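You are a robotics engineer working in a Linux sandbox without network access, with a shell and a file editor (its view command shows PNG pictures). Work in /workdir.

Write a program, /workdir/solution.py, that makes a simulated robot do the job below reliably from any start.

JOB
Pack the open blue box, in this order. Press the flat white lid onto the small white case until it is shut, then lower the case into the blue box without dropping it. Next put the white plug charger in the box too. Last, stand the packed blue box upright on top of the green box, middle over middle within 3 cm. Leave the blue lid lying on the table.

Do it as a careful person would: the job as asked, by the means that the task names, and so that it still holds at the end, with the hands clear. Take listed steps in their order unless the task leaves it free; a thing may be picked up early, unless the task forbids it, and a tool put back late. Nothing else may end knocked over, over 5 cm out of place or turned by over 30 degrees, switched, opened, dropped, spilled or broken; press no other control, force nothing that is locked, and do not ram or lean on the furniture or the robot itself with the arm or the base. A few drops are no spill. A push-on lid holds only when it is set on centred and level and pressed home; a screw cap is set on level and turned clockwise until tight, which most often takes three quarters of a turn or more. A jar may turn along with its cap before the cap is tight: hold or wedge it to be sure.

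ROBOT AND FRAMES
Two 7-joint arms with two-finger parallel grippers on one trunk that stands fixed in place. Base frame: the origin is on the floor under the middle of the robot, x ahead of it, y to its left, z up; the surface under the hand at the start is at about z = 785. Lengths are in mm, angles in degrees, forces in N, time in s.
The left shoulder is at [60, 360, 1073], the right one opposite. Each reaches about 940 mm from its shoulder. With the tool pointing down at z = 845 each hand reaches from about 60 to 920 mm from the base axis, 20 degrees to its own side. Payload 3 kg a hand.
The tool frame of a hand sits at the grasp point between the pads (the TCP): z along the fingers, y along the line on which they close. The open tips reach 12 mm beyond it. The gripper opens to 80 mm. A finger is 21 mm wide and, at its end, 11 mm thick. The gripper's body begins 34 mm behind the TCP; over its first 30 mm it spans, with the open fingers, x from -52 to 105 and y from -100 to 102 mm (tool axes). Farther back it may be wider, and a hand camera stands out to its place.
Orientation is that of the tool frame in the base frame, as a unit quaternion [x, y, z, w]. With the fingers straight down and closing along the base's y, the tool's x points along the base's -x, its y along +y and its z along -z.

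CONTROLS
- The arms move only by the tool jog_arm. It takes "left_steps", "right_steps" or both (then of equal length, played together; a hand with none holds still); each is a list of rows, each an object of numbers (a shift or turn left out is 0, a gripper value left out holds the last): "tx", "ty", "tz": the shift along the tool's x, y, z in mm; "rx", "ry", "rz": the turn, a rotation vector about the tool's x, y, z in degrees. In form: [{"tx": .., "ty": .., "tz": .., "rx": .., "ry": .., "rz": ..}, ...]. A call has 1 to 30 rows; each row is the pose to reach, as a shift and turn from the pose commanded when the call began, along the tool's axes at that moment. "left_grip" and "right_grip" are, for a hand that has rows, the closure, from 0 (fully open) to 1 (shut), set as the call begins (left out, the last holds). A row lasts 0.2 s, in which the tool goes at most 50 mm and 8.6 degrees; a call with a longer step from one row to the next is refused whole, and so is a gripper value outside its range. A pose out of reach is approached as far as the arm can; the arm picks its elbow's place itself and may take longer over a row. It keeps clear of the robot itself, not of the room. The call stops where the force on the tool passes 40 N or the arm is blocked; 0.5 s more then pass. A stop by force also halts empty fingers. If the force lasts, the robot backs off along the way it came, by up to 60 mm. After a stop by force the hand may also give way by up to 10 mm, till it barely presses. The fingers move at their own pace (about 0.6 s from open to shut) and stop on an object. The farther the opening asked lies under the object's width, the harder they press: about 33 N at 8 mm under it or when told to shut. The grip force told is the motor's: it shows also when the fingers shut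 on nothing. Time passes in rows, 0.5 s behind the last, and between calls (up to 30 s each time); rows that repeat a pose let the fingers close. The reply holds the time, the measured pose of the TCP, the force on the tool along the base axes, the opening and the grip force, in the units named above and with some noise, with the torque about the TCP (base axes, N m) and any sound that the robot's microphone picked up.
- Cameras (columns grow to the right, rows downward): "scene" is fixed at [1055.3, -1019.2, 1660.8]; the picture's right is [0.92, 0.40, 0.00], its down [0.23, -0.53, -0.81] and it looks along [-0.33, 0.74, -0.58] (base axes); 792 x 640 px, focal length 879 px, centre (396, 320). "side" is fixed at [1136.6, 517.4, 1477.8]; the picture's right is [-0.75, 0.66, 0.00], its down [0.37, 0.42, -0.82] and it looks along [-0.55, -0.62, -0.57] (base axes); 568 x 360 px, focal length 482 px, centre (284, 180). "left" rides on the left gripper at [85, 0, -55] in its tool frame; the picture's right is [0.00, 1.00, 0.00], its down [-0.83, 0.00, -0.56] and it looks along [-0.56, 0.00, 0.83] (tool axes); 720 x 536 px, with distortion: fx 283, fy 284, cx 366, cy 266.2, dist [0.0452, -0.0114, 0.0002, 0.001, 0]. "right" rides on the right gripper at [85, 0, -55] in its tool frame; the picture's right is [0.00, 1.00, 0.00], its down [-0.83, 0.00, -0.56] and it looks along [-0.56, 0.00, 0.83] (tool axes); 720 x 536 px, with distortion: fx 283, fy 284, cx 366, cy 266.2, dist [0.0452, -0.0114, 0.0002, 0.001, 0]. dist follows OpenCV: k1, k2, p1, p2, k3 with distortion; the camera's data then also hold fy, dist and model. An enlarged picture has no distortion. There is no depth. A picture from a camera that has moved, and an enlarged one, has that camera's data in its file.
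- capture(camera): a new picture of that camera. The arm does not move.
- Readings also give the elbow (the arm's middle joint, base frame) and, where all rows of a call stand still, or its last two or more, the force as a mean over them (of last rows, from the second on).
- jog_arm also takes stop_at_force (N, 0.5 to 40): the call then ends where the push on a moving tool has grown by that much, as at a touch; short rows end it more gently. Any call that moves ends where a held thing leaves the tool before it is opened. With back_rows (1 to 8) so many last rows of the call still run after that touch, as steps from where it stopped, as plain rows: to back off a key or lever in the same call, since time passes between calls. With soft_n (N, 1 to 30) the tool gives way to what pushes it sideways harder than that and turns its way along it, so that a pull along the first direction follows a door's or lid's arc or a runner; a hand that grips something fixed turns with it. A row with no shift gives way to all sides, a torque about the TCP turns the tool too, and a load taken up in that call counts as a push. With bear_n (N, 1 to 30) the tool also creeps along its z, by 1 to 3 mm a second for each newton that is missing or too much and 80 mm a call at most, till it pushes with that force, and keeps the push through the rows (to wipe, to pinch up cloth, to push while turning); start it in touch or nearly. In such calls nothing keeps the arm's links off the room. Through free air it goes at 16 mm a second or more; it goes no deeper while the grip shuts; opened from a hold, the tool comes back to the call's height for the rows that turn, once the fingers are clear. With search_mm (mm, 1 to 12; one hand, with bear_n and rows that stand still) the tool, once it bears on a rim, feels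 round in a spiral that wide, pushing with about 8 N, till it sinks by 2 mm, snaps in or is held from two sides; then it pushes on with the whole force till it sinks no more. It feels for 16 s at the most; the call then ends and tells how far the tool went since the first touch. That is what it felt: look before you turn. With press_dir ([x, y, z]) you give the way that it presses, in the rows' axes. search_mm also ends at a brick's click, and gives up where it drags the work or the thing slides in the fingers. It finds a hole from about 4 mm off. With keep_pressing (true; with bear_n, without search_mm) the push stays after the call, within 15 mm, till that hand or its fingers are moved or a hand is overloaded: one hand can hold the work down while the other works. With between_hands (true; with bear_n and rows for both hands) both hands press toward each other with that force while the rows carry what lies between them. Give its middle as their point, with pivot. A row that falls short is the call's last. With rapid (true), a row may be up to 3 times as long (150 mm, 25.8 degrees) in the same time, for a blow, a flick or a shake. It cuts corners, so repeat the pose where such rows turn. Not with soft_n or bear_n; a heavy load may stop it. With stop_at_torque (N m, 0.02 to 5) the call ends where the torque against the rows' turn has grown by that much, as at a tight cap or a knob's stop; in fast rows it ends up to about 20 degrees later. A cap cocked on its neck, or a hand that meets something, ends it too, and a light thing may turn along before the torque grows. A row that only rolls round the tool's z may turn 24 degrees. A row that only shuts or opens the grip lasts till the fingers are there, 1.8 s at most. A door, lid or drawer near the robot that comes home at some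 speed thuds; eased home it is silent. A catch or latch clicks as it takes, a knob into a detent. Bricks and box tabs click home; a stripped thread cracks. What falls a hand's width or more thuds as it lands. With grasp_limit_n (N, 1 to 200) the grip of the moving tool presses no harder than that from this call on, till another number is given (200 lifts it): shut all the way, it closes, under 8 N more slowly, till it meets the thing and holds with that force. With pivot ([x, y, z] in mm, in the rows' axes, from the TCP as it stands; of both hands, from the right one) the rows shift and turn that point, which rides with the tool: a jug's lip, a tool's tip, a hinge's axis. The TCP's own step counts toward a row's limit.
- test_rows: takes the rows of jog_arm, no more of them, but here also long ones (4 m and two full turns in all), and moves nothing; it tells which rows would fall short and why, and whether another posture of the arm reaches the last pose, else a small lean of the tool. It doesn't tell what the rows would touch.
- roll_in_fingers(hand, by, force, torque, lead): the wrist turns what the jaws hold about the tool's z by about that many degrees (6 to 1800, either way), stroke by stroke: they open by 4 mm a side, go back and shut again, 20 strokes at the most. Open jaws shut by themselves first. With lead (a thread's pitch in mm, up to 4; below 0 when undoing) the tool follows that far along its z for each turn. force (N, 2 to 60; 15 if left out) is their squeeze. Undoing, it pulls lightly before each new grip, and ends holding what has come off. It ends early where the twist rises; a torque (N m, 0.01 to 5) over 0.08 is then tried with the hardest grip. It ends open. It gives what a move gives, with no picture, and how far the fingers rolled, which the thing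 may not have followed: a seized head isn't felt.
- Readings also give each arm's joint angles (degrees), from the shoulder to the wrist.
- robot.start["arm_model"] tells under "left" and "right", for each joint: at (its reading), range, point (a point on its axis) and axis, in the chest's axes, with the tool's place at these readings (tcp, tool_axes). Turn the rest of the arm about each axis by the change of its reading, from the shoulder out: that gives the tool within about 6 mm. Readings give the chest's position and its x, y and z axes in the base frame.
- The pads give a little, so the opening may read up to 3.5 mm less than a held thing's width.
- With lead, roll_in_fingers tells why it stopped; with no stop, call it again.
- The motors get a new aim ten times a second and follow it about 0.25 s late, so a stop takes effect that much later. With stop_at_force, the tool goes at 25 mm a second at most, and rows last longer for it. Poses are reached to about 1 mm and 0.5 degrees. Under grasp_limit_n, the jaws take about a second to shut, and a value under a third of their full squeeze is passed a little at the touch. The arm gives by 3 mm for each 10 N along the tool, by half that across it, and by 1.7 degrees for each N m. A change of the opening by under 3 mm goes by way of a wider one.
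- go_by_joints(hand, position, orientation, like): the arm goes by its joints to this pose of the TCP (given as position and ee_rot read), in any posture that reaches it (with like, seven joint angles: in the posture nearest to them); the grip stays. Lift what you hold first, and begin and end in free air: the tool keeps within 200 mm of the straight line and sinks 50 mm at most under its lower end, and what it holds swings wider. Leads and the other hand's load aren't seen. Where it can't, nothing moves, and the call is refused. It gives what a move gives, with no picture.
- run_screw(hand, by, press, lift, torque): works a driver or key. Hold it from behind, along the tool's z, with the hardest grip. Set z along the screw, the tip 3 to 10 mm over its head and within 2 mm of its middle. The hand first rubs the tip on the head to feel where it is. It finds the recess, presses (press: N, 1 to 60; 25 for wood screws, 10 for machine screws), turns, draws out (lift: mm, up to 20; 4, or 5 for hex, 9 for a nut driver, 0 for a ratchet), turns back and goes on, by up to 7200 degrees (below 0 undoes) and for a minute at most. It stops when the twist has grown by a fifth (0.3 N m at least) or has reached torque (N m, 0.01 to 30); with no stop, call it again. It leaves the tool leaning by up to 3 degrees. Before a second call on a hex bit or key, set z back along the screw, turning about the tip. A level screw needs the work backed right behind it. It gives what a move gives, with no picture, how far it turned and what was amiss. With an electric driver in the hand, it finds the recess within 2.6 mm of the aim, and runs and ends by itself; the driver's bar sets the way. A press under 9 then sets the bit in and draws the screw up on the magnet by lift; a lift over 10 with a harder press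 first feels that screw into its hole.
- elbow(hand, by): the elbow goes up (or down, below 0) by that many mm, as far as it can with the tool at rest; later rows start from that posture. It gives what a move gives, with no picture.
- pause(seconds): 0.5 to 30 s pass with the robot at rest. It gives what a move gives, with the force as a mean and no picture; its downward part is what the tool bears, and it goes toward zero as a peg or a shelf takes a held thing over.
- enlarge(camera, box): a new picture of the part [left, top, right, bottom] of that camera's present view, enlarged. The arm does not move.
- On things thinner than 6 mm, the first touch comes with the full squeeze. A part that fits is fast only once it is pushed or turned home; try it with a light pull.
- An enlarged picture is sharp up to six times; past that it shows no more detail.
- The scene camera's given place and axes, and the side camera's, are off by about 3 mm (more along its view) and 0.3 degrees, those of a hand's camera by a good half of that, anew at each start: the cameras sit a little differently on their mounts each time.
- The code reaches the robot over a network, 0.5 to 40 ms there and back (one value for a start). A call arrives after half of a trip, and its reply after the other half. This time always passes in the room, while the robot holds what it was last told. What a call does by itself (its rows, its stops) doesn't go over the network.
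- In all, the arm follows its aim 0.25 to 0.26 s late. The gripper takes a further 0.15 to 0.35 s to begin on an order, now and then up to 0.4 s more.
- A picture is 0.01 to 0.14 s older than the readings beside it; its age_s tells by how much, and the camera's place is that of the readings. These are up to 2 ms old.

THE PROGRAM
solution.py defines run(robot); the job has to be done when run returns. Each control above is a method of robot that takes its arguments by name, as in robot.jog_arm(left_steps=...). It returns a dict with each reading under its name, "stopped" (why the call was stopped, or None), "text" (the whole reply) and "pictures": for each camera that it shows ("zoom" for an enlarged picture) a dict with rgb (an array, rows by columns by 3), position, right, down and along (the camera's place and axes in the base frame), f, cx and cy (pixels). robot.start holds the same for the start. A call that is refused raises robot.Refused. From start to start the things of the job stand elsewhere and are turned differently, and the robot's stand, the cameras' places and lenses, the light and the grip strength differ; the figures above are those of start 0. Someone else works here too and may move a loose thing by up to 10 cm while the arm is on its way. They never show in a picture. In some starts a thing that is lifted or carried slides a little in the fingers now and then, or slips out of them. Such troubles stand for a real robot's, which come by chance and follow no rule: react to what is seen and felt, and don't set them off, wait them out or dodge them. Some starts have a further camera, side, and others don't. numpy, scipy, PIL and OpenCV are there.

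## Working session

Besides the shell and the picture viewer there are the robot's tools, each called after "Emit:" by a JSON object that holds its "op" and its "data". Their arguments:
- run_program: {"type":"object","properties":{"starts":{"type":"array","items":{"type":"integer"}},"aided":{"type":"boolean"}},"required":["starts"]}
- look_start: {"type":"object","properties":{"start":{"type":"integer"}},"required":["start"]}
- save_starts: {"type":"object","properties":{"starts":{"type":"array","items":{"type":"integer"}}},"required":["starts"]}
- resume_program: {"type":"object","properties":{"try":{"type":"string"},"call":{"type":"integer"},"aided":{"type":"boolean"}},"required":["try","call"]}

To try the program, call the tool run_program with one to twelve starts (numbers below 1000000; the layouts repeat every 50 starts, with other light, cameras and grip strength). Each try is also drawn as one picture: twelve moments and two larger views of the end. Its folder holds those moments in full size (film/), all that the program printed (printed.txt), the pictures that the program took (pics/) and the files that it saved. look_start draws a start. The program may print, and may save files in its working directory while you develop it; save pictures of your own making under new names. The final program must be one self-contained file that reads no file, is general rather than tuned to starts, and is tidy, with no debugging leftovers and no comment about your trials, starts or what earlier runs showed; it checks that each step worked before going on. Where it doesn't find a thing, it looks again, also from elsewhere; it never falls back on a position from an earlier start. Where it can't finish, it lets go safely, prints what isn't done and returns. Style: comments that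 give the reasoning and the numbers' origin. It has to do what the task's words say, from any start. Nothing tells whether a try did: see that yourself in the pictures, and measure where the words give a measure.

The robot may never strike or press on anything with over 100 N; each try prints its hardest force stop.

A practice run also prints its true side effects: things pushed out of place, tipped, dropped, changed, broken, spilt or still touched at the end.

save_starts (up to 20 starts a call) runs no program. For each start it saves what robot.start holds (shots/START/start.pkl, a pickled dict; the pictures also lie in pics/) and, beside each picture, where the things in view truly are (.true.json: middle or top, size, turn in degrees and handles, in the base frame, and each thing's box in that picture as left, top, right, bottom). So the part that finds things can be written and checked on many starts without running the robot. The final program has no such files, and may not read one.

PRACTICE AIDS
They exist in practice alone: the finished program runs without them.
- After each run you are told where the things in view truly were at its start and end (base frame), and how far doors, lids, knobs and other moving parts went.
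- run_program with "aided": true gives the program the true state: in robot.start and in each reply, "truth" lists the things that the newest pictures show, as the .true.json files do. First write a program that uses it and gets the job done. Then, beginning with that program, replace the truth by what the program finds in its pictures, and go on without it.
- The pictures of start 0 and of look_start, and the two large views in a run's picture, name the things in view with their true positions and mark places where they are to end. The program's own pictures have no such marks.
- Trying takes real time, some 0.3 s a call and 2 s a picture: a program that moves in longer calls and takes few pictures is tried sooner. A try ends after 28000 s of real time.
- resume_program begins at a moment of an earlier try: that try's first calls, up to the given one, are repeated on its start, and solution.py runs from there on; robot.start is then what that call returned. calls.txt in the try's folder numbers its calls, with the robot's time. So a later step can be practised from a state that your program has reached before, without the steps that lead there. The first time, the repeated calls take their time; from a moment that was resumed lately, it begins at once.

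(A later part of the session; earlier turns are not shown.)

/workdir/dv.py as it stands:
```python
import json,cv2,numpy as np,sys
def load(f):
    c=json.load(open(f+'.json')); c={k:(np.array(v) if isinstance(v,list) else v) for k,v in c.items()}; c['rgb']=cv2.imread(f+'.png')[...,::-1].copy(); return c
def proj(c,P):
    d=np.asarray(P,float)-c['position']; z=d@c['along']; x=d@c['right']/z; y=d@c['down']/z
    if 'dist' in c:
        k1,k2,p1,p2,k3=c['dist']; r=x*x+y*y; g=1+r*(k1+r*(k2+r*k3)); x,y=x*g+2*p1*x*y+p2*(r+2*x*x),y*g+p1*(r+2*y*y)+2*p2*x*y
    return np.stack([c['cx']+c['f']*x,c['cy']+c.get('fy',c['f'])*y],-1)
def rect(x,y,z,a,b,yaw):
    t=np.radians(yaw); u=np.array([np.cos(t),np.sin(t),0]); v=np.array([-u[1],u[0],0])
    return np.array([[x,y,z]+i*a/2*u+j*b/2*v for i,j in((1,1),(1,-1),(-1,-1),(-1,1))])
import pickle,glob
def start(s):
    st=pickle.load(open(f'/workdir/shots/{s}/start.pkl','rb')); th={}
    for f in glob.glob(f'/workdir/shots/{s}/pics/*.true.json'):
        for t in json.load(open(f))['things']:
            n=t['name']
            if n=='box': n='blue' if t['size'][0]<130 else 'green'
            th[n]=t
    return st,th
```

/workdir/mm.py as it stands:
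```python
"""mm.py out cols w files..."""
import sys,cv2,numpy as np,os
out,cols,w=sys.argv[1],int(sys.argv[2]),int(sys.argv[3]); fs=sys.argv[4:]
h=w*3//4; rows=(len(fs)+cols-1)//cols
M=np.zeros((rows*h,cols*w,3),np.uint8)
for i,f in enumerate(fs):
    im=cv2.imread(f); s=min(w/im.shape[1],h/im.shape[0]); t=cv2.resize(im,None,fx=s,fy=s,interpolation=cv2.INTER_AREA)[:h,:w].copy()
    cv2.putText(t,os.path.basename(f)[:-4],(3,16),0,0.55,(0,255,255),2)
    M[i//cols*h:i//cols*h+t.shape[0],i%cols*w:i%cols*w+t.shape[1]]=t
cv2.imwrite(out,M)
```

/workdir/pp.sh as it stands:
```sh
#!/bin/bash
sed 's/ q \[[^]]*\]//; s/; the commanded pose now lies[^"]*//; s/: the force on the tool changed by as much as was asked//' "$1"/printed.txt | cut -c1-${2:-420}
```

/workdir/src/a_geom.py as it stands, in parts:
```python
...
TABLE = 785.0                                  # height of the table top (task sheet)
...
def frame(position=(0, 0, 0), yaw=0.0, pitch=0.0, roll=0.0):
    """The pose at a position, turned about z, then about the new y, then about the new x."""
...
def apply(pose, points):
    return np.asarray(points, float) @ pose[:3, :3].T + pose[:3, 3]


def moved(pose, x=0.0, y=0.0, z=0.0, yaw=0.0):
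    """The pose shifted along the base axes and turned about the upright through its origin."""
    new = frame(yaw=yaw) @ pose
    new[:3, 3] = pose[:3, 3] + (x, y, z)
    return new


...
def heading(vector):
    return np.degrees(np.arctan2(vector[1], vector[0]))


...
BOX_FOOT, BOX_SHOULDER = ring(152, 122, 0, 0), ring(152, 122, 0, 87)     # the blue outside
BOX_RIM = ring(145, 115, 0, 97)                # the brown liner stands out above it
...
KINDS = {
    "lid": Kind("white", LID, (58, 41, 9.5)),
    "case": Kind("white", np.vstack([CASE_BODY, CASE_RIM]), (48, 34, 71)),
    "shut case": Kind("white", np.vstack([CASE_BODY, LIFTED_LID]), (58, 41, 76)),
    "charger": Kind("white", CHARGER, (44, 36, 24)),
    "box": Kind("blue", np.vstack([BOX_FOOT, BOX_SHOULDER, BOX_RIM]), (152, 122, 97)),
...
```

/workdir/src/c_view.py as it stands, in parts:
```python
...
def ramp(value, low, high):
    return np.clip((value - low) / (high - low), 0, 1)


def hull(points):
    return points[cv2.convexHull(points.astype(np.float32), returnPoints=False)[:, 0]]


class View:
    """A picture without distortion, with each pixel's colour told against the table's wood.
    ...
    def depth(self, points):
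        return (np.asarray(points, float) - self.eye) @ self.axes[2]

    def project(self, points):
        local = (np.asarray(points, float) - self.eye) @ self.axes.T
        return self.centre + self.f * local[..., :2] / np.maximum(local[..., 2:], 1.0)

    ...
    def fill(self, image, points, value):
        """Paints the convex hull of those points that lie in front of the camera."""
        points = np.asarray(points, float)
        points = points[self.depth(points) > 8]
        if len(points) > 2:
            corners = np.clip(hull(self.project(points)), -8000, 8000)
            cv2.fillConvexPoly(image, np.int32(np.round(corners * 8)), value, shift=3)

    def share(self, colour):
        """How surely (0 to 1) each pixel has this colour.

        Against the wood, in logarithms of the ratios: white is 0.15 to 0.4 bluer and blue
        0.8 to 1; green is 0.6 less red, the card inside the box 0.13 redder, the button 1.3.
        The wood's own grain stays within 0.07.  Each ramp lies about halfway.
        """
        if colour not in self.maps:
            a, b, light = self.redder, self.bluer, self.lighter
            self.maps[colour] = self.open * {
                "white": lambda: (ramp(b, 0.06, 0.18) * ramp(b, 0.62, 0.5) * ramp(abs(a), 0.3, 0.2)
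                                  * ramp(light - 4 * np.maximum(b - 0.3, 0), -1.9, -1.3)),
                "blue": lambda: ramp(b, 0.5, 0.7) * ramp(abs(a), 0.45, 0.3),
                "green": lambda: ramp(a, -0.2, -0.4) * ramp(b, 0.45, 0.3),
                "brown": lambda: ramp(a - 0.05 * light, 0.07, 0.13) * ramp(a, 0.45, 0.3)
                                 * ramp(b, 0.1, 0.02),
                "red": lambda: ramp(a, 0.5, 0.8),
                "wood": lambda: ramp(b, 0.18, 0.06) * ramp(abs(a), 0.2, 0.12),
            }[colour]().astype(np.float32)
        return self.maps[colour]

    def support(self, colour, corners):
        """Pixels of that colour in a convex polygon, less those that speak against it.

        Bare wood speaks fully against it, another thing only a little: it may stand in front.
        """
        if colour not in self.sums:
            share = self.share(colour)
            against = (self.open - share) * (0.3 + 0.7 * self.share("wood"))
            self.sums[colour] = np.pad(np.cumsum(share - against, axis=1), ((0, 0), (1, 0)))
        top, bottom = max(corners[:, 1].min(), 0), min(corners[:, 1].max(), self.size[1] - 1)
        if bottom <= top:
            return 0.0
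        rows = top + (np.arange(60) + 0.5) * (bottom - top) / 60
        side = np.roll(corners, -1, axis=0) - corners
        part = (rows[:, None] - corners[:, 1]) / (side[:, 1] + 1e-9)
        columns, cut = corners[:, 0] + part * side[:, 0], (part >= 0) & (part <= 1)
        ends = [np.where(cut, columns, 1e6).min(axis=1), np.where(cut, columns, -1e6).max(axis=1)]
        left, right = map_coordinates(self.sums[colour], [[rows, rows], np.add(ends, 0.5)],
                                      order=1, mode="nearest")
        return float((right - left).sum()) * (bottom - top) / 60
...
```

```bash
cd /workdir; python3 mm.py /tmp/a.png 4 480 runs/003_start12/pics/{002,004,006,008,015,018,023,026}_zoom.png runs/004_start12/pics/{009_left,010_zoom,013_left,014_zoom,032_left,033_zoom,035_left,036_zoom}.png; cat runs/003_start12/calls.txt | cut -c1-200 | head -40; ./pp.sh runs/004_start12 250 | head -40
```

```text
1 0.1 s capture
2 0.1 s enlarge
3 0.2 s capture
4 0.2 s enlarge
5 0.3 s capture
6 0.4 s enlarge
7 0.4 s capture
8 0.4 s enlarge
9 0.5 s capture
10 0.5 s enlarge
11 0.5 s capture
12 0.6 s enlarge
13 2.5 s jog_arm
14 2.5 s capture
15 2.6 s enlarge
16 3.5 s jog_arm
17 3.5 s capture
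18 3.6 s enlarge
19 4.7 s jog_arm
20 6.8 s jog_arm
21 6.9 s capture
22 6.9 s enlarge
23 7.9 s jog_arm
24 7.9 s capture
25 7.9 s enlarge
26 9.7 s jog_arm
27 11.8 s jog_arm
28 11.8 s capture
{'stopped': None, 'text': 'right hand would fall short: row 2, 3 (row 2: the arm is stretched; short by 130.0 mm and 0.0 degrees; no clear posture reaches the last pose from here)', 'right hand would fall short': 'row 2, 3 (row 2: the arm is stretche
go [790 172 900] t 2.0 left [791.6 172.2 900.3] yaw -0.2 z [ 0.17 -0.   -0.98] F [-0.7, -0.4, 0.8] T [0.01, -0.01, 0.02] open 80.2 0.0 None [] ["left joints allow a turn about the tool's z of"]
go [815 172 830] t 3.3 left [813.2 171.  828.8] yaw 0.3 z [ 0.17  0.   -0.98] F [-0.4, 0.4, 0.1] T [0.01, 0.01, 0.01] open 80.2 0.0 None [] ["left joints allow a turn about the tool's z of"]
go [820 172 800] t 4.5 left [821.5 172.7 800.1] yaw -0.2 z [ 0.17 -0.   -0.98] F [0.0, -0.1, -0.7] T [-0.02, 0.02, -0.04] open 80.2 0.0 None [] ["left joints allow a turn about the tool's z of"]
go [820 172 790] t 5.5 left [820.9 171.6 798.5] yaw -0.2 z [ 0.17 -0.   -0.98] F [1.0, -0.4, -0.6] T [0.02, 0.01, -0.02] open 80.2 0.1 stopped in row 1 (left hand)"stopped in row 1 (left hand): the force on the tool changed by as much as was asked; t
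go [820.9 171.6 800. ] t 6.6 left [820.9 172.1 799.9] yaw -0.2 z [ 0.18 -0.   -0.98] F [0.8, -0.6, -0.8] T [0.02, -0.01, 0.01] open 80.2 0.0 None [] ["left joints allow a turn about the tool's z of"]
grip t 9.1 left [820.9 172.1 799.9] yaw -0.2 z [ 0.18 -0.   -0.98] F [-0.7, 0.4, -0.8] T [0.0, 0.0, -0.03] open 57.8 18.6 None [] ["left joints allow a turn about the tool's z of"]
go [800 172 900] t 10.7 left [801.3 171.9 899.2] yaw 0.4 z [ 0.17  0.   -0.98] F [0.1, -0.1, 0.3] T [0.02, 0.01, 0.02] open 57.8 18.0 None [] ["left joints allow a turn about the tool's z of"]
go [ 600  150 1000] t 12.9 left [ 599.9  151.9 1002.7] yaw -0.2 z [-0.01  0.   -1.  ] F [-0.5, 0.1, -0.3] T [-0.03, -0.01, 0.03] open 57.8 18.3 None [] ["left joints allow a turn about the tool's z of"]
go [ 700  150 1100] t 17.2 left [ 698.6  149.  1100.2] yaw -44.8 z [ 0.7  -0.69  0.17] F [0.2, -0.2, 0.1] T [0.01, -0.01, -0.01] open 57.8 18.6 None [] ["left joints allow a turn about the tool's z of"]
go [ 700  150 1100] t 24.0 left [ 700.   149.8 1099.4] yaw 44.8 z [ 0.  0. -1.] F [0.2, 1.3, -1.2] T [-0.01, 0.02, 0.03] open 57.8 18.4 None [] ["left joints allow a turn about the tool's z of"]
go [686  67 900] t 26.6 left [685.3  67.9 899.9] yaw -14.8 z [ 0.17 -0.04 -0.98] F [0.0, 0.4, 0.4] T [0.0, -0.01, 0.0] open 57.8 18.7 None [] ["left joints allow a turn about the tool's z of"]
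go [686  67 875] t 27.9 left [687.9  66.5 874.5] yaw -15.2 z [ 0.17 -0.04 -0.98] F [0.3, 0.0, -1.1] T [0.01, 0.0, 0.02] open 57.8 18.7 None [] ["left joints allow a turn about the tool's z of"]
go [686  67 855] t 30.5 left [686.8  65.6 866.8] yaw -15.2 z [ 0.17 -0.04 -0.98] F [0.8, -1.0, 0.9] T [0.04, 0.01, 0.02] open 57.8 18.2 stopped in row 9 (left hand)"stopped in row 9 (left hand): the force on the tool changed by as much as was asked; 
go [686  67 855] t 31.7 left [686.1  65.7 867.1] yaw -15.0 z [ 0.17 -0.05 -0.98] F [-0.1, 0.7, 1.0] T [0.02, -0.02, -0.03] open 57.8 18.4 stopped in row 3 (left hand)"stopped in row 3 (left hand): the force on the tool changed by as much as was asked
go [686  67 855] t 33.3 left [685.6  66.  867. ] yaw -15.0 z [ 0.17 -0.05 -0.98] F [-0.4, 0.4, 1.4] T [0.03, -0.03, -0.01] open 57.8 18.4 stopped in row 4 (left hand)"stopped in row 4 (left hand): the force on the tool changed by as much as was asked
go [686  67 855] t 34.8 left [685.8  65.8 867. ] yaw -15.0 z [ 0.17 -0.05 -0.98] F [-0.7, 0.6, 2.2] T [0.02, -0.03, -0.02] open 57.8 18.3 stopped in row 4 (left hand)"stopped in row 4 (left hand): the force on the tool changed by as much as was asked
go [686  67 855] t 36.3 left [686.3  65.7 867.1] yaw -15.0 z [ 0.17 -0.05 -0.98] F [0.3, -0.3, 2.5] T [0.02, -0.05, -0.03] open 57.8 18.1 stopped in row 4 (left hand)"stopped in row 4 (left hand): the force on the tool changed by as much as was asked
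go [686  67 855] t 37.8 left [686.8  66.6 867.1] yaw -15.0 z [ 0.17 -0.05 -0.98] F [-0.1, -0.9, 0.5] T [0.04, -0.01, 0.0] open 57.8 17.7 stopped in row 4 (left hand)"stopped in row 4 (left hand): the force on the tool changed by as much as was asked;
grip t 39.6 left [686.7  66.5 867.1] yaw -15.0 z [ 0.17 -0.05 -0.98] F [-0.4, 0.2, 0.2] T [0.01, 0.01, 0.0] open 79.8 0.1 None [] ["left joints allow a turn about the tool's z of"]
go [686  67 930] t 40.9 left [687.3  68.  929.2] yaw -14.8 z [-0.  0. -1.] F [0.1, -0.1, 0.2] T [0.02, -0.01, 0.01] open 79.8 0.1 None [] ["left joints allow a turn about the tool's z of"]
```

View /tmp/a.png

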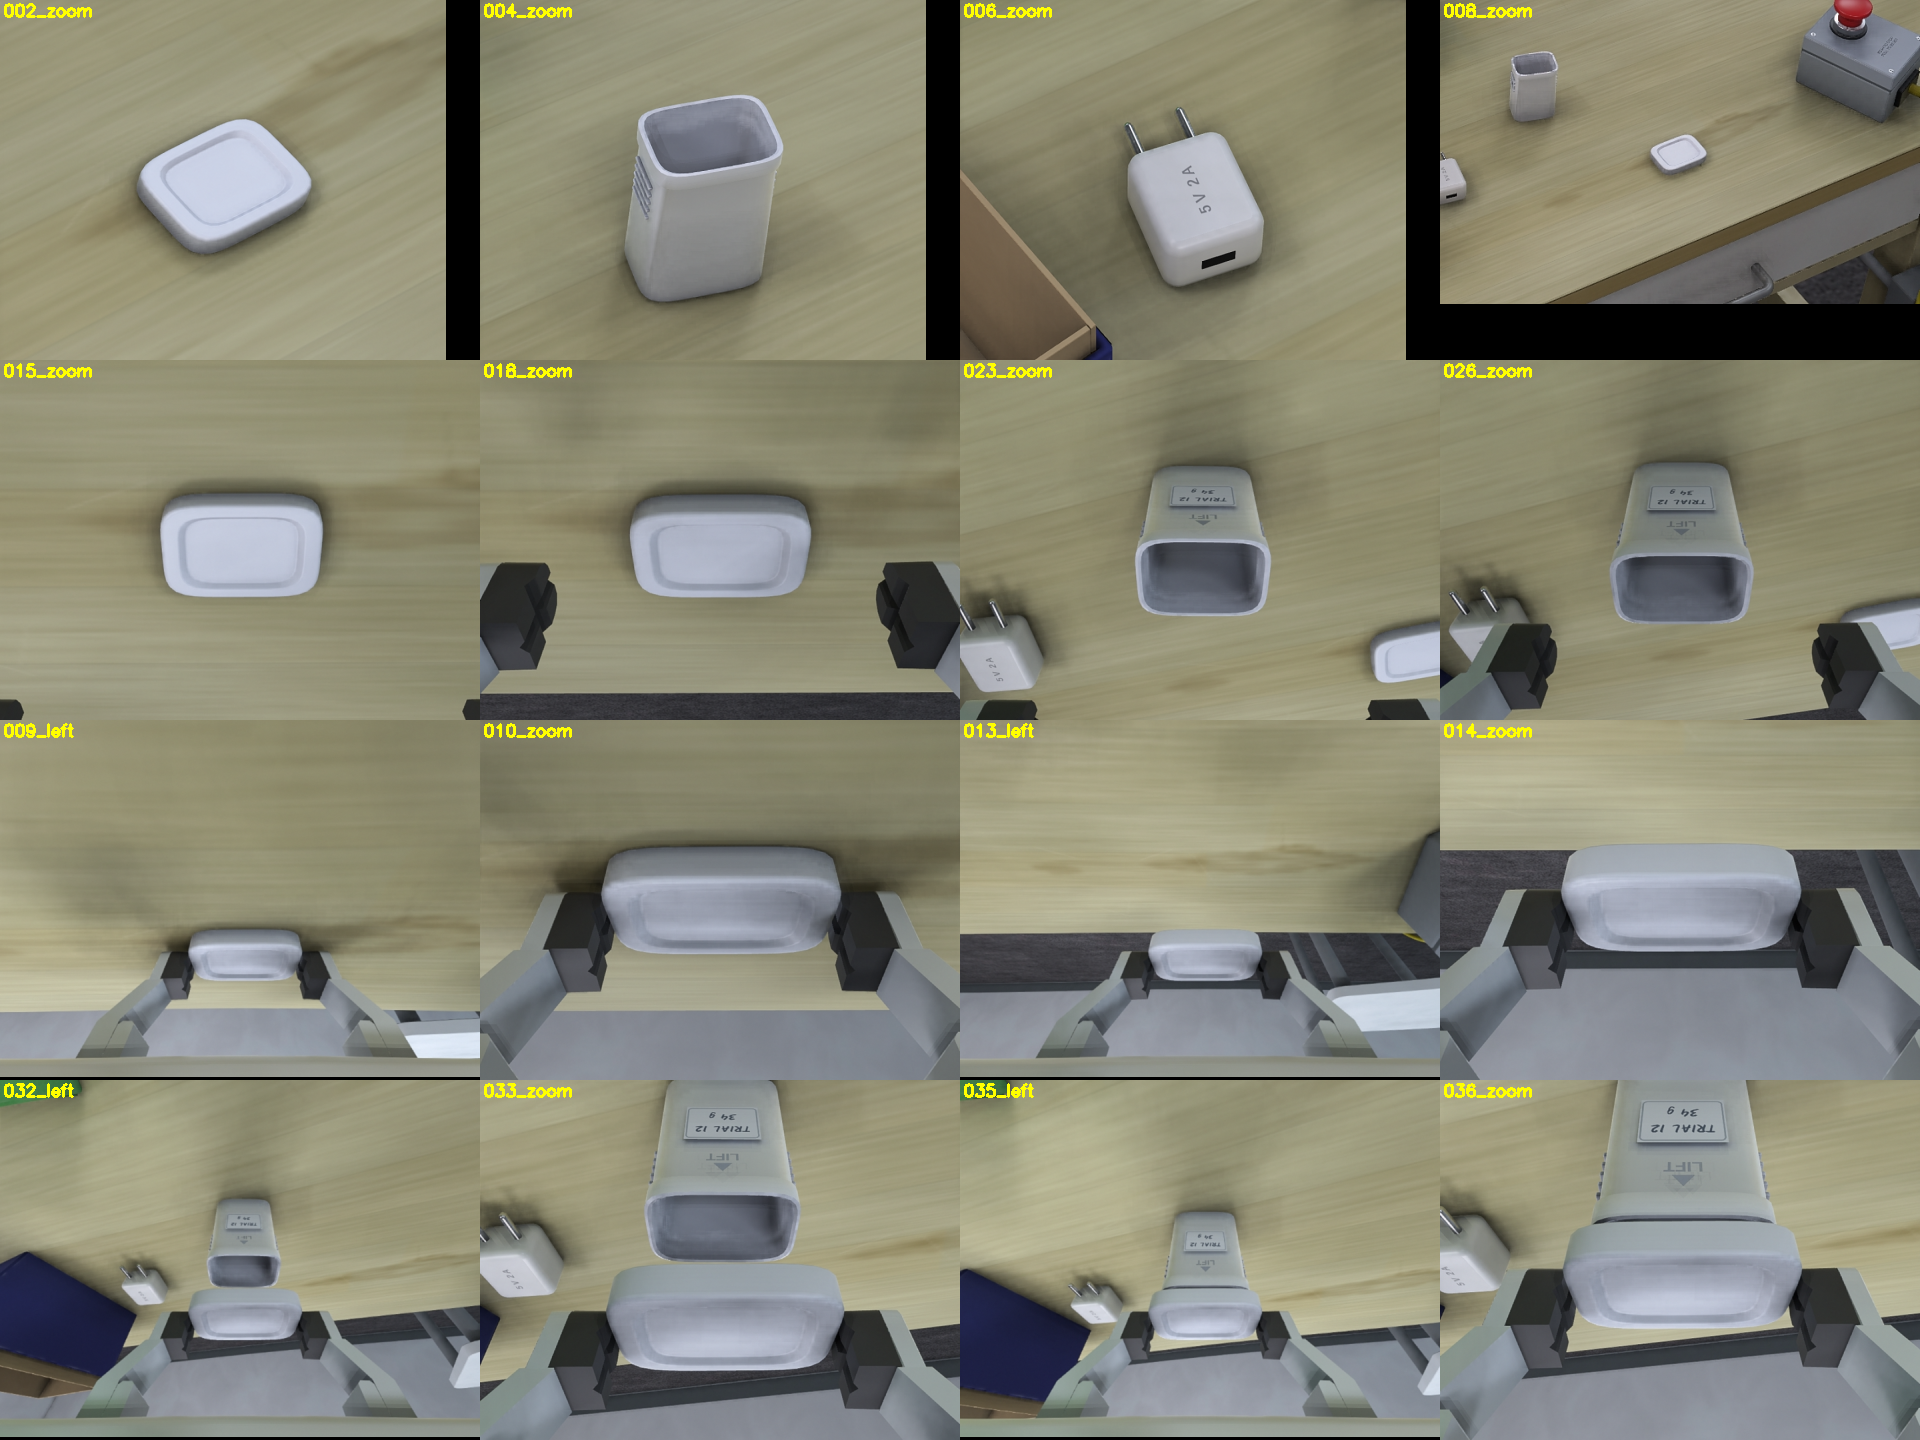

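```bash
cd /workdir; cat > t_stats.py <<'EOF'
import sys,time
exec(open('src/a_geom.py').read()+open('src/c_view.py').read())
from dv import start
np.set_printoptions(precision=2,suppress=True,linewidth=170)
def tpose(t,kind):
    x,y,_=t['centre']; yaw=t['yaw']
    if kind=='charger': x-=9*np.cos(np.radians(yaw)); y-=9*np.sin(np.radians(yaw))
    if kind in('box','box lid'): yaw+=90
    return frame((x,y,TABLE),yaw)
NAMES={'lid':'small case lid','case':'small case','charger':'plug charger','box':'blue','green box':'green','box lid':'box lid','button':'stop button'}
acc={}
for s in range(40):
    st,th=start(s)
    for n in ('scene','side','left','right'):
        v=View(st['pictures'][n])
        for k in ('lid','case','charger'):
            if NAMES[k] not in th: continue
            P=apply(tpose(th[NAMES[k]],k),KINDS[k].outline)
            m=np.zeros_like(v.open); v.fill(m,P,1); m=cv2.erode(m,np.ones((5,5),np.uint8))>0
            if m.sum()<50: continue
            acc.setdefault((k,n[:2] if n[0]=='s' else 'hand'),[]).append(np.r_[np.percentile(v.lighter[m],[5,25,50,90]),np.percentile(v.bluer[m],[5,25,50,90]),np.percentile(v.redder[m],[10,90])])
        m=np.zeros_like(v.open); v.fill(m,[(x,y,TABLE) for x in(1000,1150) for y in(-400,400)],1); m=m>0
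        if m.sum()>500: acc.setdefault(('floor',n[:2] if n[0]=='s' else 'hand'),[]).append(np.r_[np.percentile(v.lighter[m],[5,25,50,90]),np.percentile(v.bluer[m],[5,25,50,90]),np.percentile(v.redder[m],[10,90])])
for k in sorted(acc):
    a=np.array(acc[k]); print(k,len(a)); print('   ',np.percentile(a,[10,50,90],axis=0).round(2).tolist())
EOF
python3 t_stats.py
```

```text
('case', 'hand') 79
    [[-1.43, -1.27, -0.33, -0.05, 0.15, 0.19, 0.22, 0.29, -0.07, -0.05], [-0.69, -0.31, -0.14, 0.04, 0.2, 0.23, 0.27, 0.34, -0.06, -0.03], [-0.46, -0.2, -0.06, 0.11, 0.24, 0.27, 0.29, 0.36, -0.04, -0.01]]
('case', 'sc') 40
    [[-1.33, -0.61, -0.23, 0.04, 0.02, 0.19, 0.22, 0.3, -0.07, -0.03], [-0.66, -0.32, -0.12, 0.08, 0.16, 0.22, 0.26, 0.32, -0.05, -0.02], [-0.41, -0.2, -0.06, 0.14, 0.21, 0.25, 0.29, 0.35, -0.04, -0.01]]
('case', 'si') 40
    [[-1.11, -0.62, -0.26, -0.02, 0.17, 0.2, 0.22, 0.29, -0.07, -0.04], [-0.59, -0.25, -0.11, 0.06, 0.21, 0.24, 0.26, 0.33, -0.05, -0.02], [-0.38, -0.16, -0.01, 0.16, 0.24, 0.27, 0.29, 0.35, -0.04, -0.01]]
('charger', 'hand') 79
    [[-0.58, -0.25, 0.06, 0.23, 0.15, 0.19, 0.24, 0.25, -0.05, -0.03], [-0.26, 0.03, 0.25, 0.31, 0.19, 0.23, 0.27, 0.28, -0.04, -0.02], [-0.1, 0.17, 0.32, 0.37, 0.22, 0.26, 0.28, 0.29, -0.03, -0.01]]
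('charger', 'sc') 40
    [[-0.47, -0.15, 0.12, 0.27, -0.01, 0.18, 0.24, 0.26, -0.04, -0.02], [-0.21, 0.06, 0.27, 0.31, 0.11, 0.23, 0.26, 0.27, -0.04, -0.01], [-0.06, 0.24, 0.31, 0.34, 0.2, 0.26, 0.28, 0.28, -0.03, 0.0]]
('charger', 'si') 40
    [[-0.35, -0.11, 0.14, 0.25, 0.15, 0.2, 0.25, 0.26, -0.05, -0.02], [-0.14, 0.1, 0.25, 0.31, 0.19, 0.23, 0.26, 0.27, -0.04, -0.02], [0.05, 0.26, 0.32, 0.36, 0.23, 0.26, 0.28, 0.29, -0.03, -0.0]]
('floor', 'hand') 80
    [[-1.36, -1.03, -0.94, -0.79, 0.22, 0.25, 0.26, 0.29, -0.08, -0.01], [-1.26, -0.95, -0.89, -0.66, 0.25, 0.27, 0.28, 0.32, -0.07, 0.0], [-1.04, -0.9, -0.84, -0.19, 0.27, 0.29, 0.3, 0.34, -0.04, 0.01]]
('floor', 'sc') 28
    [[-1.47, -1.3, -1.23, -1.11, -0.41, 0.07, 0.26, 0.28, -0.05, -0.01], [-1.31, -1.12, -0.99, -0.81, 0.25, 0.27, 0.27, 0.29, -0.03, 0.01], [-1.09, -0.96, -0.86, -0.62, 0.27, 0.29, 0.3, 0.31, -0.01, 0.02]]
('floor', 'si') 32
    [[-1.46, -1.29, -1.22, -1.09, -0.07, 0.23, 0.26, 0.27, -0.06, -0.01], [-1.26, -1.06, -0.96, -0.81, 0.25, 0.27, 0.28, 0.29, -0.03, 0.01], [-0.99, -0.91, -0.85, -0.36, 0.28, 0.29, 0.3, 0.32, -0.01, 0.02]]
('lid', 'hand') 35
    [[-0.3, 0.18, 0.26, 0.27, 0.18, 0.26, 0.26, 0.27, -0.06, -0.05], [-0.14, 0.25, 0.33, 0.35, 0.24, 0.31, 0.32, 0.33, -0.05, -0.04], [0.17, 0.31, 0.37, 0.4, 0.28, 0.32, 0.34, 0.34, -0.04, -0.02]]
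('lid', 'sc') 18
    [[-0.38, 0.11, 0.29, 0.3, 0.01, 0.25, 0.27, 0.28, -0.06, -0.05], [-0.09, 0.27, 0.32, 0.33, 0.2, 0.31, 0.32, 0.33, -0.05, -0.04], [0.14, 0.29, 0.37, 0.39, 0.27, 0.33, 0.33, 0.34, -0.05, -0.0]]
('lid', 'si') 18
    [[-0.33, 0.2, 0.28, 0.3, 0.17, 0.28, 0.28, 0.29, -0.06, -0.05], [0.02, 0.29, 0.33, 0.35, 0.25, 0.31, 0.32, 0.33, -0.05, -0.04], [0.24, 0.33, 0.36, 0.38, 0.3, 0.33, 0.34, 0.34, -0.05, -0.03]]
```

```bash
cd /workdir; python3 - <<'EOF'
import re
s=open('src/c_view.py').read()
i=s.index('    def share(self, colour):')
s=s[:i]+'''    def share(self, colour):
        """How surely (0 to 1) each pixel has this colour.

        Against the wood, in logarithms of the ratios: white is 0.15 to 0.4 bluer and blue
        0.8 to 1; green is 0.6 less red, the card inside the box 0.13 redder, the button 1.3.
        The wood's own grain stays within 0.07.  The grey floor has the hue of white, but is
        0.9 darker than the wood, and white in shadow only 0.5.  Each ramp lies about halfway.
        """
        if colour not in self.maps:
            a, b, light = self.redder, self.bluer, self.lighter
            self.maps[colour] = self.open * {
                "white": lambda: (ramp(b, 0.06, 0.18) * ramp(b, 0.62, 0.5) * ramp(abs(a), 0.3, 0.2)
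                                  * ramp(light, -0.8, -0.55)),
                "blue": lambda: ramp(b, 0.5, 0.7) * ramp(abs(a), 0.45, 0.3),
                "green": lambda: ramp(a, -0.2, -0.4) * ramp(b, 0.45, 0.3),
                "brown": lambda: (ramp(a - 0.05 * light, 0.07, 0.13) * ramp(a, 0.45, 0.3)
                                  * ramp(b, 0.1, 0.02)),
                "red": lambda: ramp(a, 0.5, 0.8),
                "wood": lambda: ramp(b, 0.18, 0.06) * ramp(abs(a), 0.2, 0.12) * (1 - self.share("brown")),
                "any": lambda: np.ones_like(a),
            }[colour]().astype(np.float32)
        return self.maps[colour]

    def count(self, colours, corners):
        """How many pixels of each colour lie in a convex polygon, by running sums along the rows."""
        top, bottom = max(corners[:, 1].min(), 0), min(corners[:, 1].max(), self.size[1] - 1)
        if bottom <= top:
            return np.zeros(len(colours))
        rows = top + (np.arange(40) + 0.5) * (bottom - top) / 40
        side = np.roll(corners, -1, axis=0) - corners
        part = (rows[:, None] - corners[:, 1]) / (side[:, 1] + 1e-9)
        columns, cut = corners[:, 0] + part * side[:, 0], (part >= 0) & (part <= 1)
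        ends = np.array([[rows, rows], [np.where(cut, columns, 1e6).min(axis=1) + 0.5,
                                        np.where(cut, columns, -1e6).max(axis=1) + 0.5]])
        for colour in set(colours) - set(self.sums):
            self.sums[colour] = np.pad(np.cumsum(self.share(colour), axis=1), ((0, 0), (1, 0)))
        sums = np.array([map_coordinates(self.sums[colour], ends, order=1, mode="nearest")
                         for colour in colours], float)
        return (sums[:, 1] - sums[:, 0]).sum(axis=1) * (bottom - top) / 40

    def blobs(self, colour):
        """The middle (pixel) and the pixel count of each patch of a colour."""
        _, _, stats, middles = cv2.connectedComponentsWithStats(np.uint8(self.share(colour) > 0.5))
        return list(zip(middles[1:], stats[1:, cv2.CC_STAT_AREA]))


# ---------------------------------------------------------------------------- fitting shapes

def patches(kind, pose, view):
    """What the camera should see of a thing: (colour, convex polygon in the picture, weight)."""
    if view.depth(pose[:3, 3]) < 20:
        return []
    if kind != "box":
        found = [(KINDS[kind].colour, apply(pose, KINDS[kind].outline), 1.0)]
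    else:
        foot, shoulder = apply(pose, BOX_FOOT), apply(pose, BOX_SHOULDER)
        found = [("brown", apply(pose, BOX_RIM), 0.5)]        # less sure: it is close to the wood
        for i in range(4):
            middle = (foot[i] + foot[i - 1]) / 2
            if (view.eye - middle) @ (middle - pose[:3, 3]) > 0:      # this wall faces the camera
                found.append(("blue", [foot[i], foot[i - 1], shoulder[i - 1], shoulder[i]], 1.0))
    return [(colour, hull(view.project(points)), weight) for colour, points, weight in found]


def evidence(kind, pose, views):
    """Pixels of the thing's colours that this pose covers, less those that speak against it.

    Bare wood speaks fully against it, another colour only a little: that may stand in front.
    """
    return sum(weight * view.count((colour, "wood", "any"), corners) @ (1.3, -0.7, -0.3)
               for view in views for colour, corners, weight in patches(kind, pose, view))


def climb(score, start, steps, halvings):
    """Pattern search for the greatest score."""
    best, steps = np.array(start, float), np.array(steps, float)
    top = score(best)
    for _ in range(halvings + 1):
        for _ in range(8):
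            before = top
            for step in np.diag(steps):
                for sign in (1, -1):
                    value = score(best + sign * step)
                    if value > top:
                        top, best = value, best + sign * step
                        break
            if top == before:
                break
        steps /= 2
    return best, top


def fit(kind, guess, views, any_yaw=False):
    """Slides and turns a thing on its support till it covers its colours best."""
    def score(v):
        return evidence(kind, moved(guess, v[0], v[1], 0, v[2]), views)

    steps = np.array([0.1 * KINDS[kind].size[0]] * 2 + [12.0])
    rough = max((climb(score, (0, 0, yaw), steps, 1) for yaw in range(0, 180 if any_yaw else 1, 45)),
                key=lambda result: result[1])[0]
    (x, y, yaw), _ = climb(score, rough, steps / 4, 2)
    return moved(guess, x, y, 0, yaw)


def match(kind, pose, view):
    """How well (0 to 1) a thing agrees with a picture, and how much of it (0 to 1) is in view.

    Wood inside its outline disagrees, and so does its colour in a band just outside.
    """
    parts = patches(kind, pose, view)
    if not parts:
        return 0.0, 0.0
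    hit, miss = sum(weight * view.count((colour, "wood"), corners) for colour, corners, weight in parts)
    whole = sum(weight * cv2.contourArea(np.float32(corners)) for _, corners, weight in parts)
    outline, colour = hull(np.vstack([corners for _, corners, _ in parts])), [KINDS[kind].colour]
    middle = (outline.min(axis=0) + outline.max(axis=0)) / 2
    spill = (view.count(colour, middle + 1.3 * (outline - middle)) - view.count(colour, outline))[0]
    return hit / (hit + miss + spill + 1), min((hit + miss) / (whole + 1), 1.0)


def along_outline(points, pose, view, count=120):
    """Points spread along a thing's outline in the picture (thing's frame), with their normals."""
    pixels = view.project(apply(pose, points))
    order = cv2.convexHull(np.float32(pixels), returnPoints=False)[:, 0]
    order = np.append(order, order[0])
    sides = np.diff(pixels[order], axis=0)
    lengths = np.linalg.norm(sides, axis=1)
    at = np.interp(np.arange(0.5, count) / count * lengths.sum(), np.append(0, lengths.cumsum()),
                   np.arange(len(order)))
    i, part = at.astype(int), (at % 1)[:, None]
    return (points[order[i]] * (1 - part) + points[order[i + 1]] * part,
            sides[i, ::-1] * (1, -1) / lengths[i, None])


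def edge_offsets(view, pixels, normals, reach):
    """How far (pixels) outward along each normal white ends; NaN where no such edge shows."""
    steps = np.arange(-reach, reach + 0.1, 0.5)
    lines = (pixels[:, None] + steps[:, None] * normals[:, None]).transpose(2, 0, 1)[::-1]
    fall = -gaussian_filter1d(map_coordinates(view.share("white"), lines, order=1), 3, order=1,
                              mode="nearest")
    best = (fall * (1 - 0.5 * (steps / reach) ** 2)).argmax(axis=1)
    good = (fall.max(axis=1) > 0.04) & map_coordinates(view.open, lines, order=0).all(axis=1)
    return np.where(good, steps[best], np.nan)


def nudged(pose, change):
    """The pose shifted along and turned about its own axes."""
    step = frame(change[:3])
    step[:3, :3] = Rotation.from_rotvec(change[3:], degrees=True).as_matrix()
    return pose @ step


def refine(kind, guess, view, play):
    """Fits the outline of a white thing to its edges in a close picture.

    play: how far each of the three shifts and three turns, along its own axes, may be off.
    Returns the pose and the share of the outline that then lies within 0.7 mm of an edge.
    """
    scale, change = view.f / view.depth(guess[:3, 3]), np.zeros(6)        # pixels to the mm
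    for reach in (8, 6, 4, 3, 2, 1.5, 1.5, 1.5):
        pose = nudged(guess, change)
        points, normals = along_outline(KINDS[kind].outline, pose, view)
        pixels = view.project(apply(pose, points))
        gaps = edge_offsets(view, pixels, normals, max(reach * scale, 4)) / scale
        slopes = np.array([((view.project(apply(nudged(guess, change + 0.1 * unit), points)) - pixels)
                            * normals).sum(axis=1) for unit in np.eye(6)]).T / (0.1 * scale)
        seen, step = np.isfinite(gaps), np.zeros(6)
        for _ in range(5):                    # least squares that care little for stray edges
            weights = 1 / (1 + ((gaps - slopes @ step)[seen] / (0.2 * reach)) ** 2)
            stiff = np.diag(1 / np.square(play))
            step = np.linalg.solve(slopes[seen].T * weights @ slopes[seen] + stiff,
                                   slopes[seen].T * weights @ gaps[seen] - stiff @ change)
        change += step
    return nudged(guess, change), np.mean(np.abs(np.nan_to_num(gaps, nan=9)) < 0.7)
'''
open('src/c_view.py','w').write(s)
EOF
cat > t_cal.py <<'EOF'
import sys,time
exec(open('src/a_geom.py').read()+open('src/c_view.py').read())
from dv import load
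from scipy.optimize import least_squares
np.set_printoptions(precision=2,suppress=True,linewidth=170)
def mk(path,base): 
    w=View(load(base)).wood
    return View(load(path),w),load(path)['rgb']
R='runs/003_start12/pics/'; Q='runs/004_start12/pics/'
def draw(rgb,v,P,pose,col=(255,0,0),k=2):
    im=cv2.resize(rgb,None,fx=k,fy=k,interpolation=cv2.INTER_CUBIC)
    px=hull(v.project(apply(pose,P))); cv2.polylines(im,[np.int32(((px+.5)*k-.5)*8)],True,col,1,cv2.LINE_AA,3)
    a=(px.min(0)*k-30).clip(0).astype(int); b=(px.max(0)*k+30).astype(int)
    im=im[a[1]:b[1],a[0]:b[0]]; s=min(640/im.shape[1],640/im.shape[0]); im=cv2.resize(im,None,fx=s,fy=s,interpolation=cv2.INTER_AREA)
    o=np.zeros((640,640,3),np.uint8); o[:im.shape[0],:im.shape[1]]=im[:640,:640]; return o[...,::-1]
ims=[]
for kind,g,items in (('lid',frame((822,172,TABLE),90),[(R+'015_zoom',R+'000_left'),(R+'018_zoom',R+'000_left'),(Q+'010_zoom',Q+'000_left')]),('case',frame((686,67,TABLE),75),[(R+'023_zoom',R+'000_left'),(R+'026_zoom',R+'000_left'),(R+'004_zoom',R+'000_scene')])):
    for p,b in items:
        v,rgb=mk(p,b); t=time.time()
        f=fit(kind,g,[v]); t1=time.time()
        r,q=refine(kind,f,v,(20,20,5,.01,.01,20)); t2=time.time()
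        print(kind,p[-8:],f[:3,3],'%.1f'%heading(f[:,0]),np.array(match(kind,f,v)),'|',r[:3,3],'%.1f'%heading(r[:,0]),q,'%.3f %.3f'%(t1-t,t2-t1))
        ims.append(draw(rgb,v,KINDS[kind].outline,r))
cv2.imwrite('/tmp/a.png',np.vstack([np.hstack(ims[:3]),np.hstack(ims[3:])]))
EOF
python3 t_cal.py
```

```text
lid 015_zoom [824.17 171.64 785.  ] 90.8 [0.94 1.  ] | [827.78 172.14 779.03] 90.2 1.0 0.067 0.038
lid 018_zoom [823.81 172.36 785.  ] 90.0 [0.94 1.  ] | [826.95 171.81 781.51] 90.1 1.0 0.057 0.057
lid 010_zoom [823.09 171.28 785.  ] 93.8 [0.92 0.98] | [827.14 172.07 782.17] 90.2 1.0 0.061 0.054
case 023_zoom [687.5  67.  785. ] 76.5 [0.98 0.92] | [687.66  66.81 784.59] 74.6 0.95 0.061 0.039
case 026_zoom [688.4  66.7 785. ] 73.5 [0.97 0.93] | [688.52  66.58 784.5 ] 74.7 0.9416666666666667 0.071 0.054
case 004_zoom [686.6  66.1 785. ] 74.3 [0.97 1.  ] | [685.29  67.32 782.88] 74.5 0.9083333333333333 0.085 0.048
```

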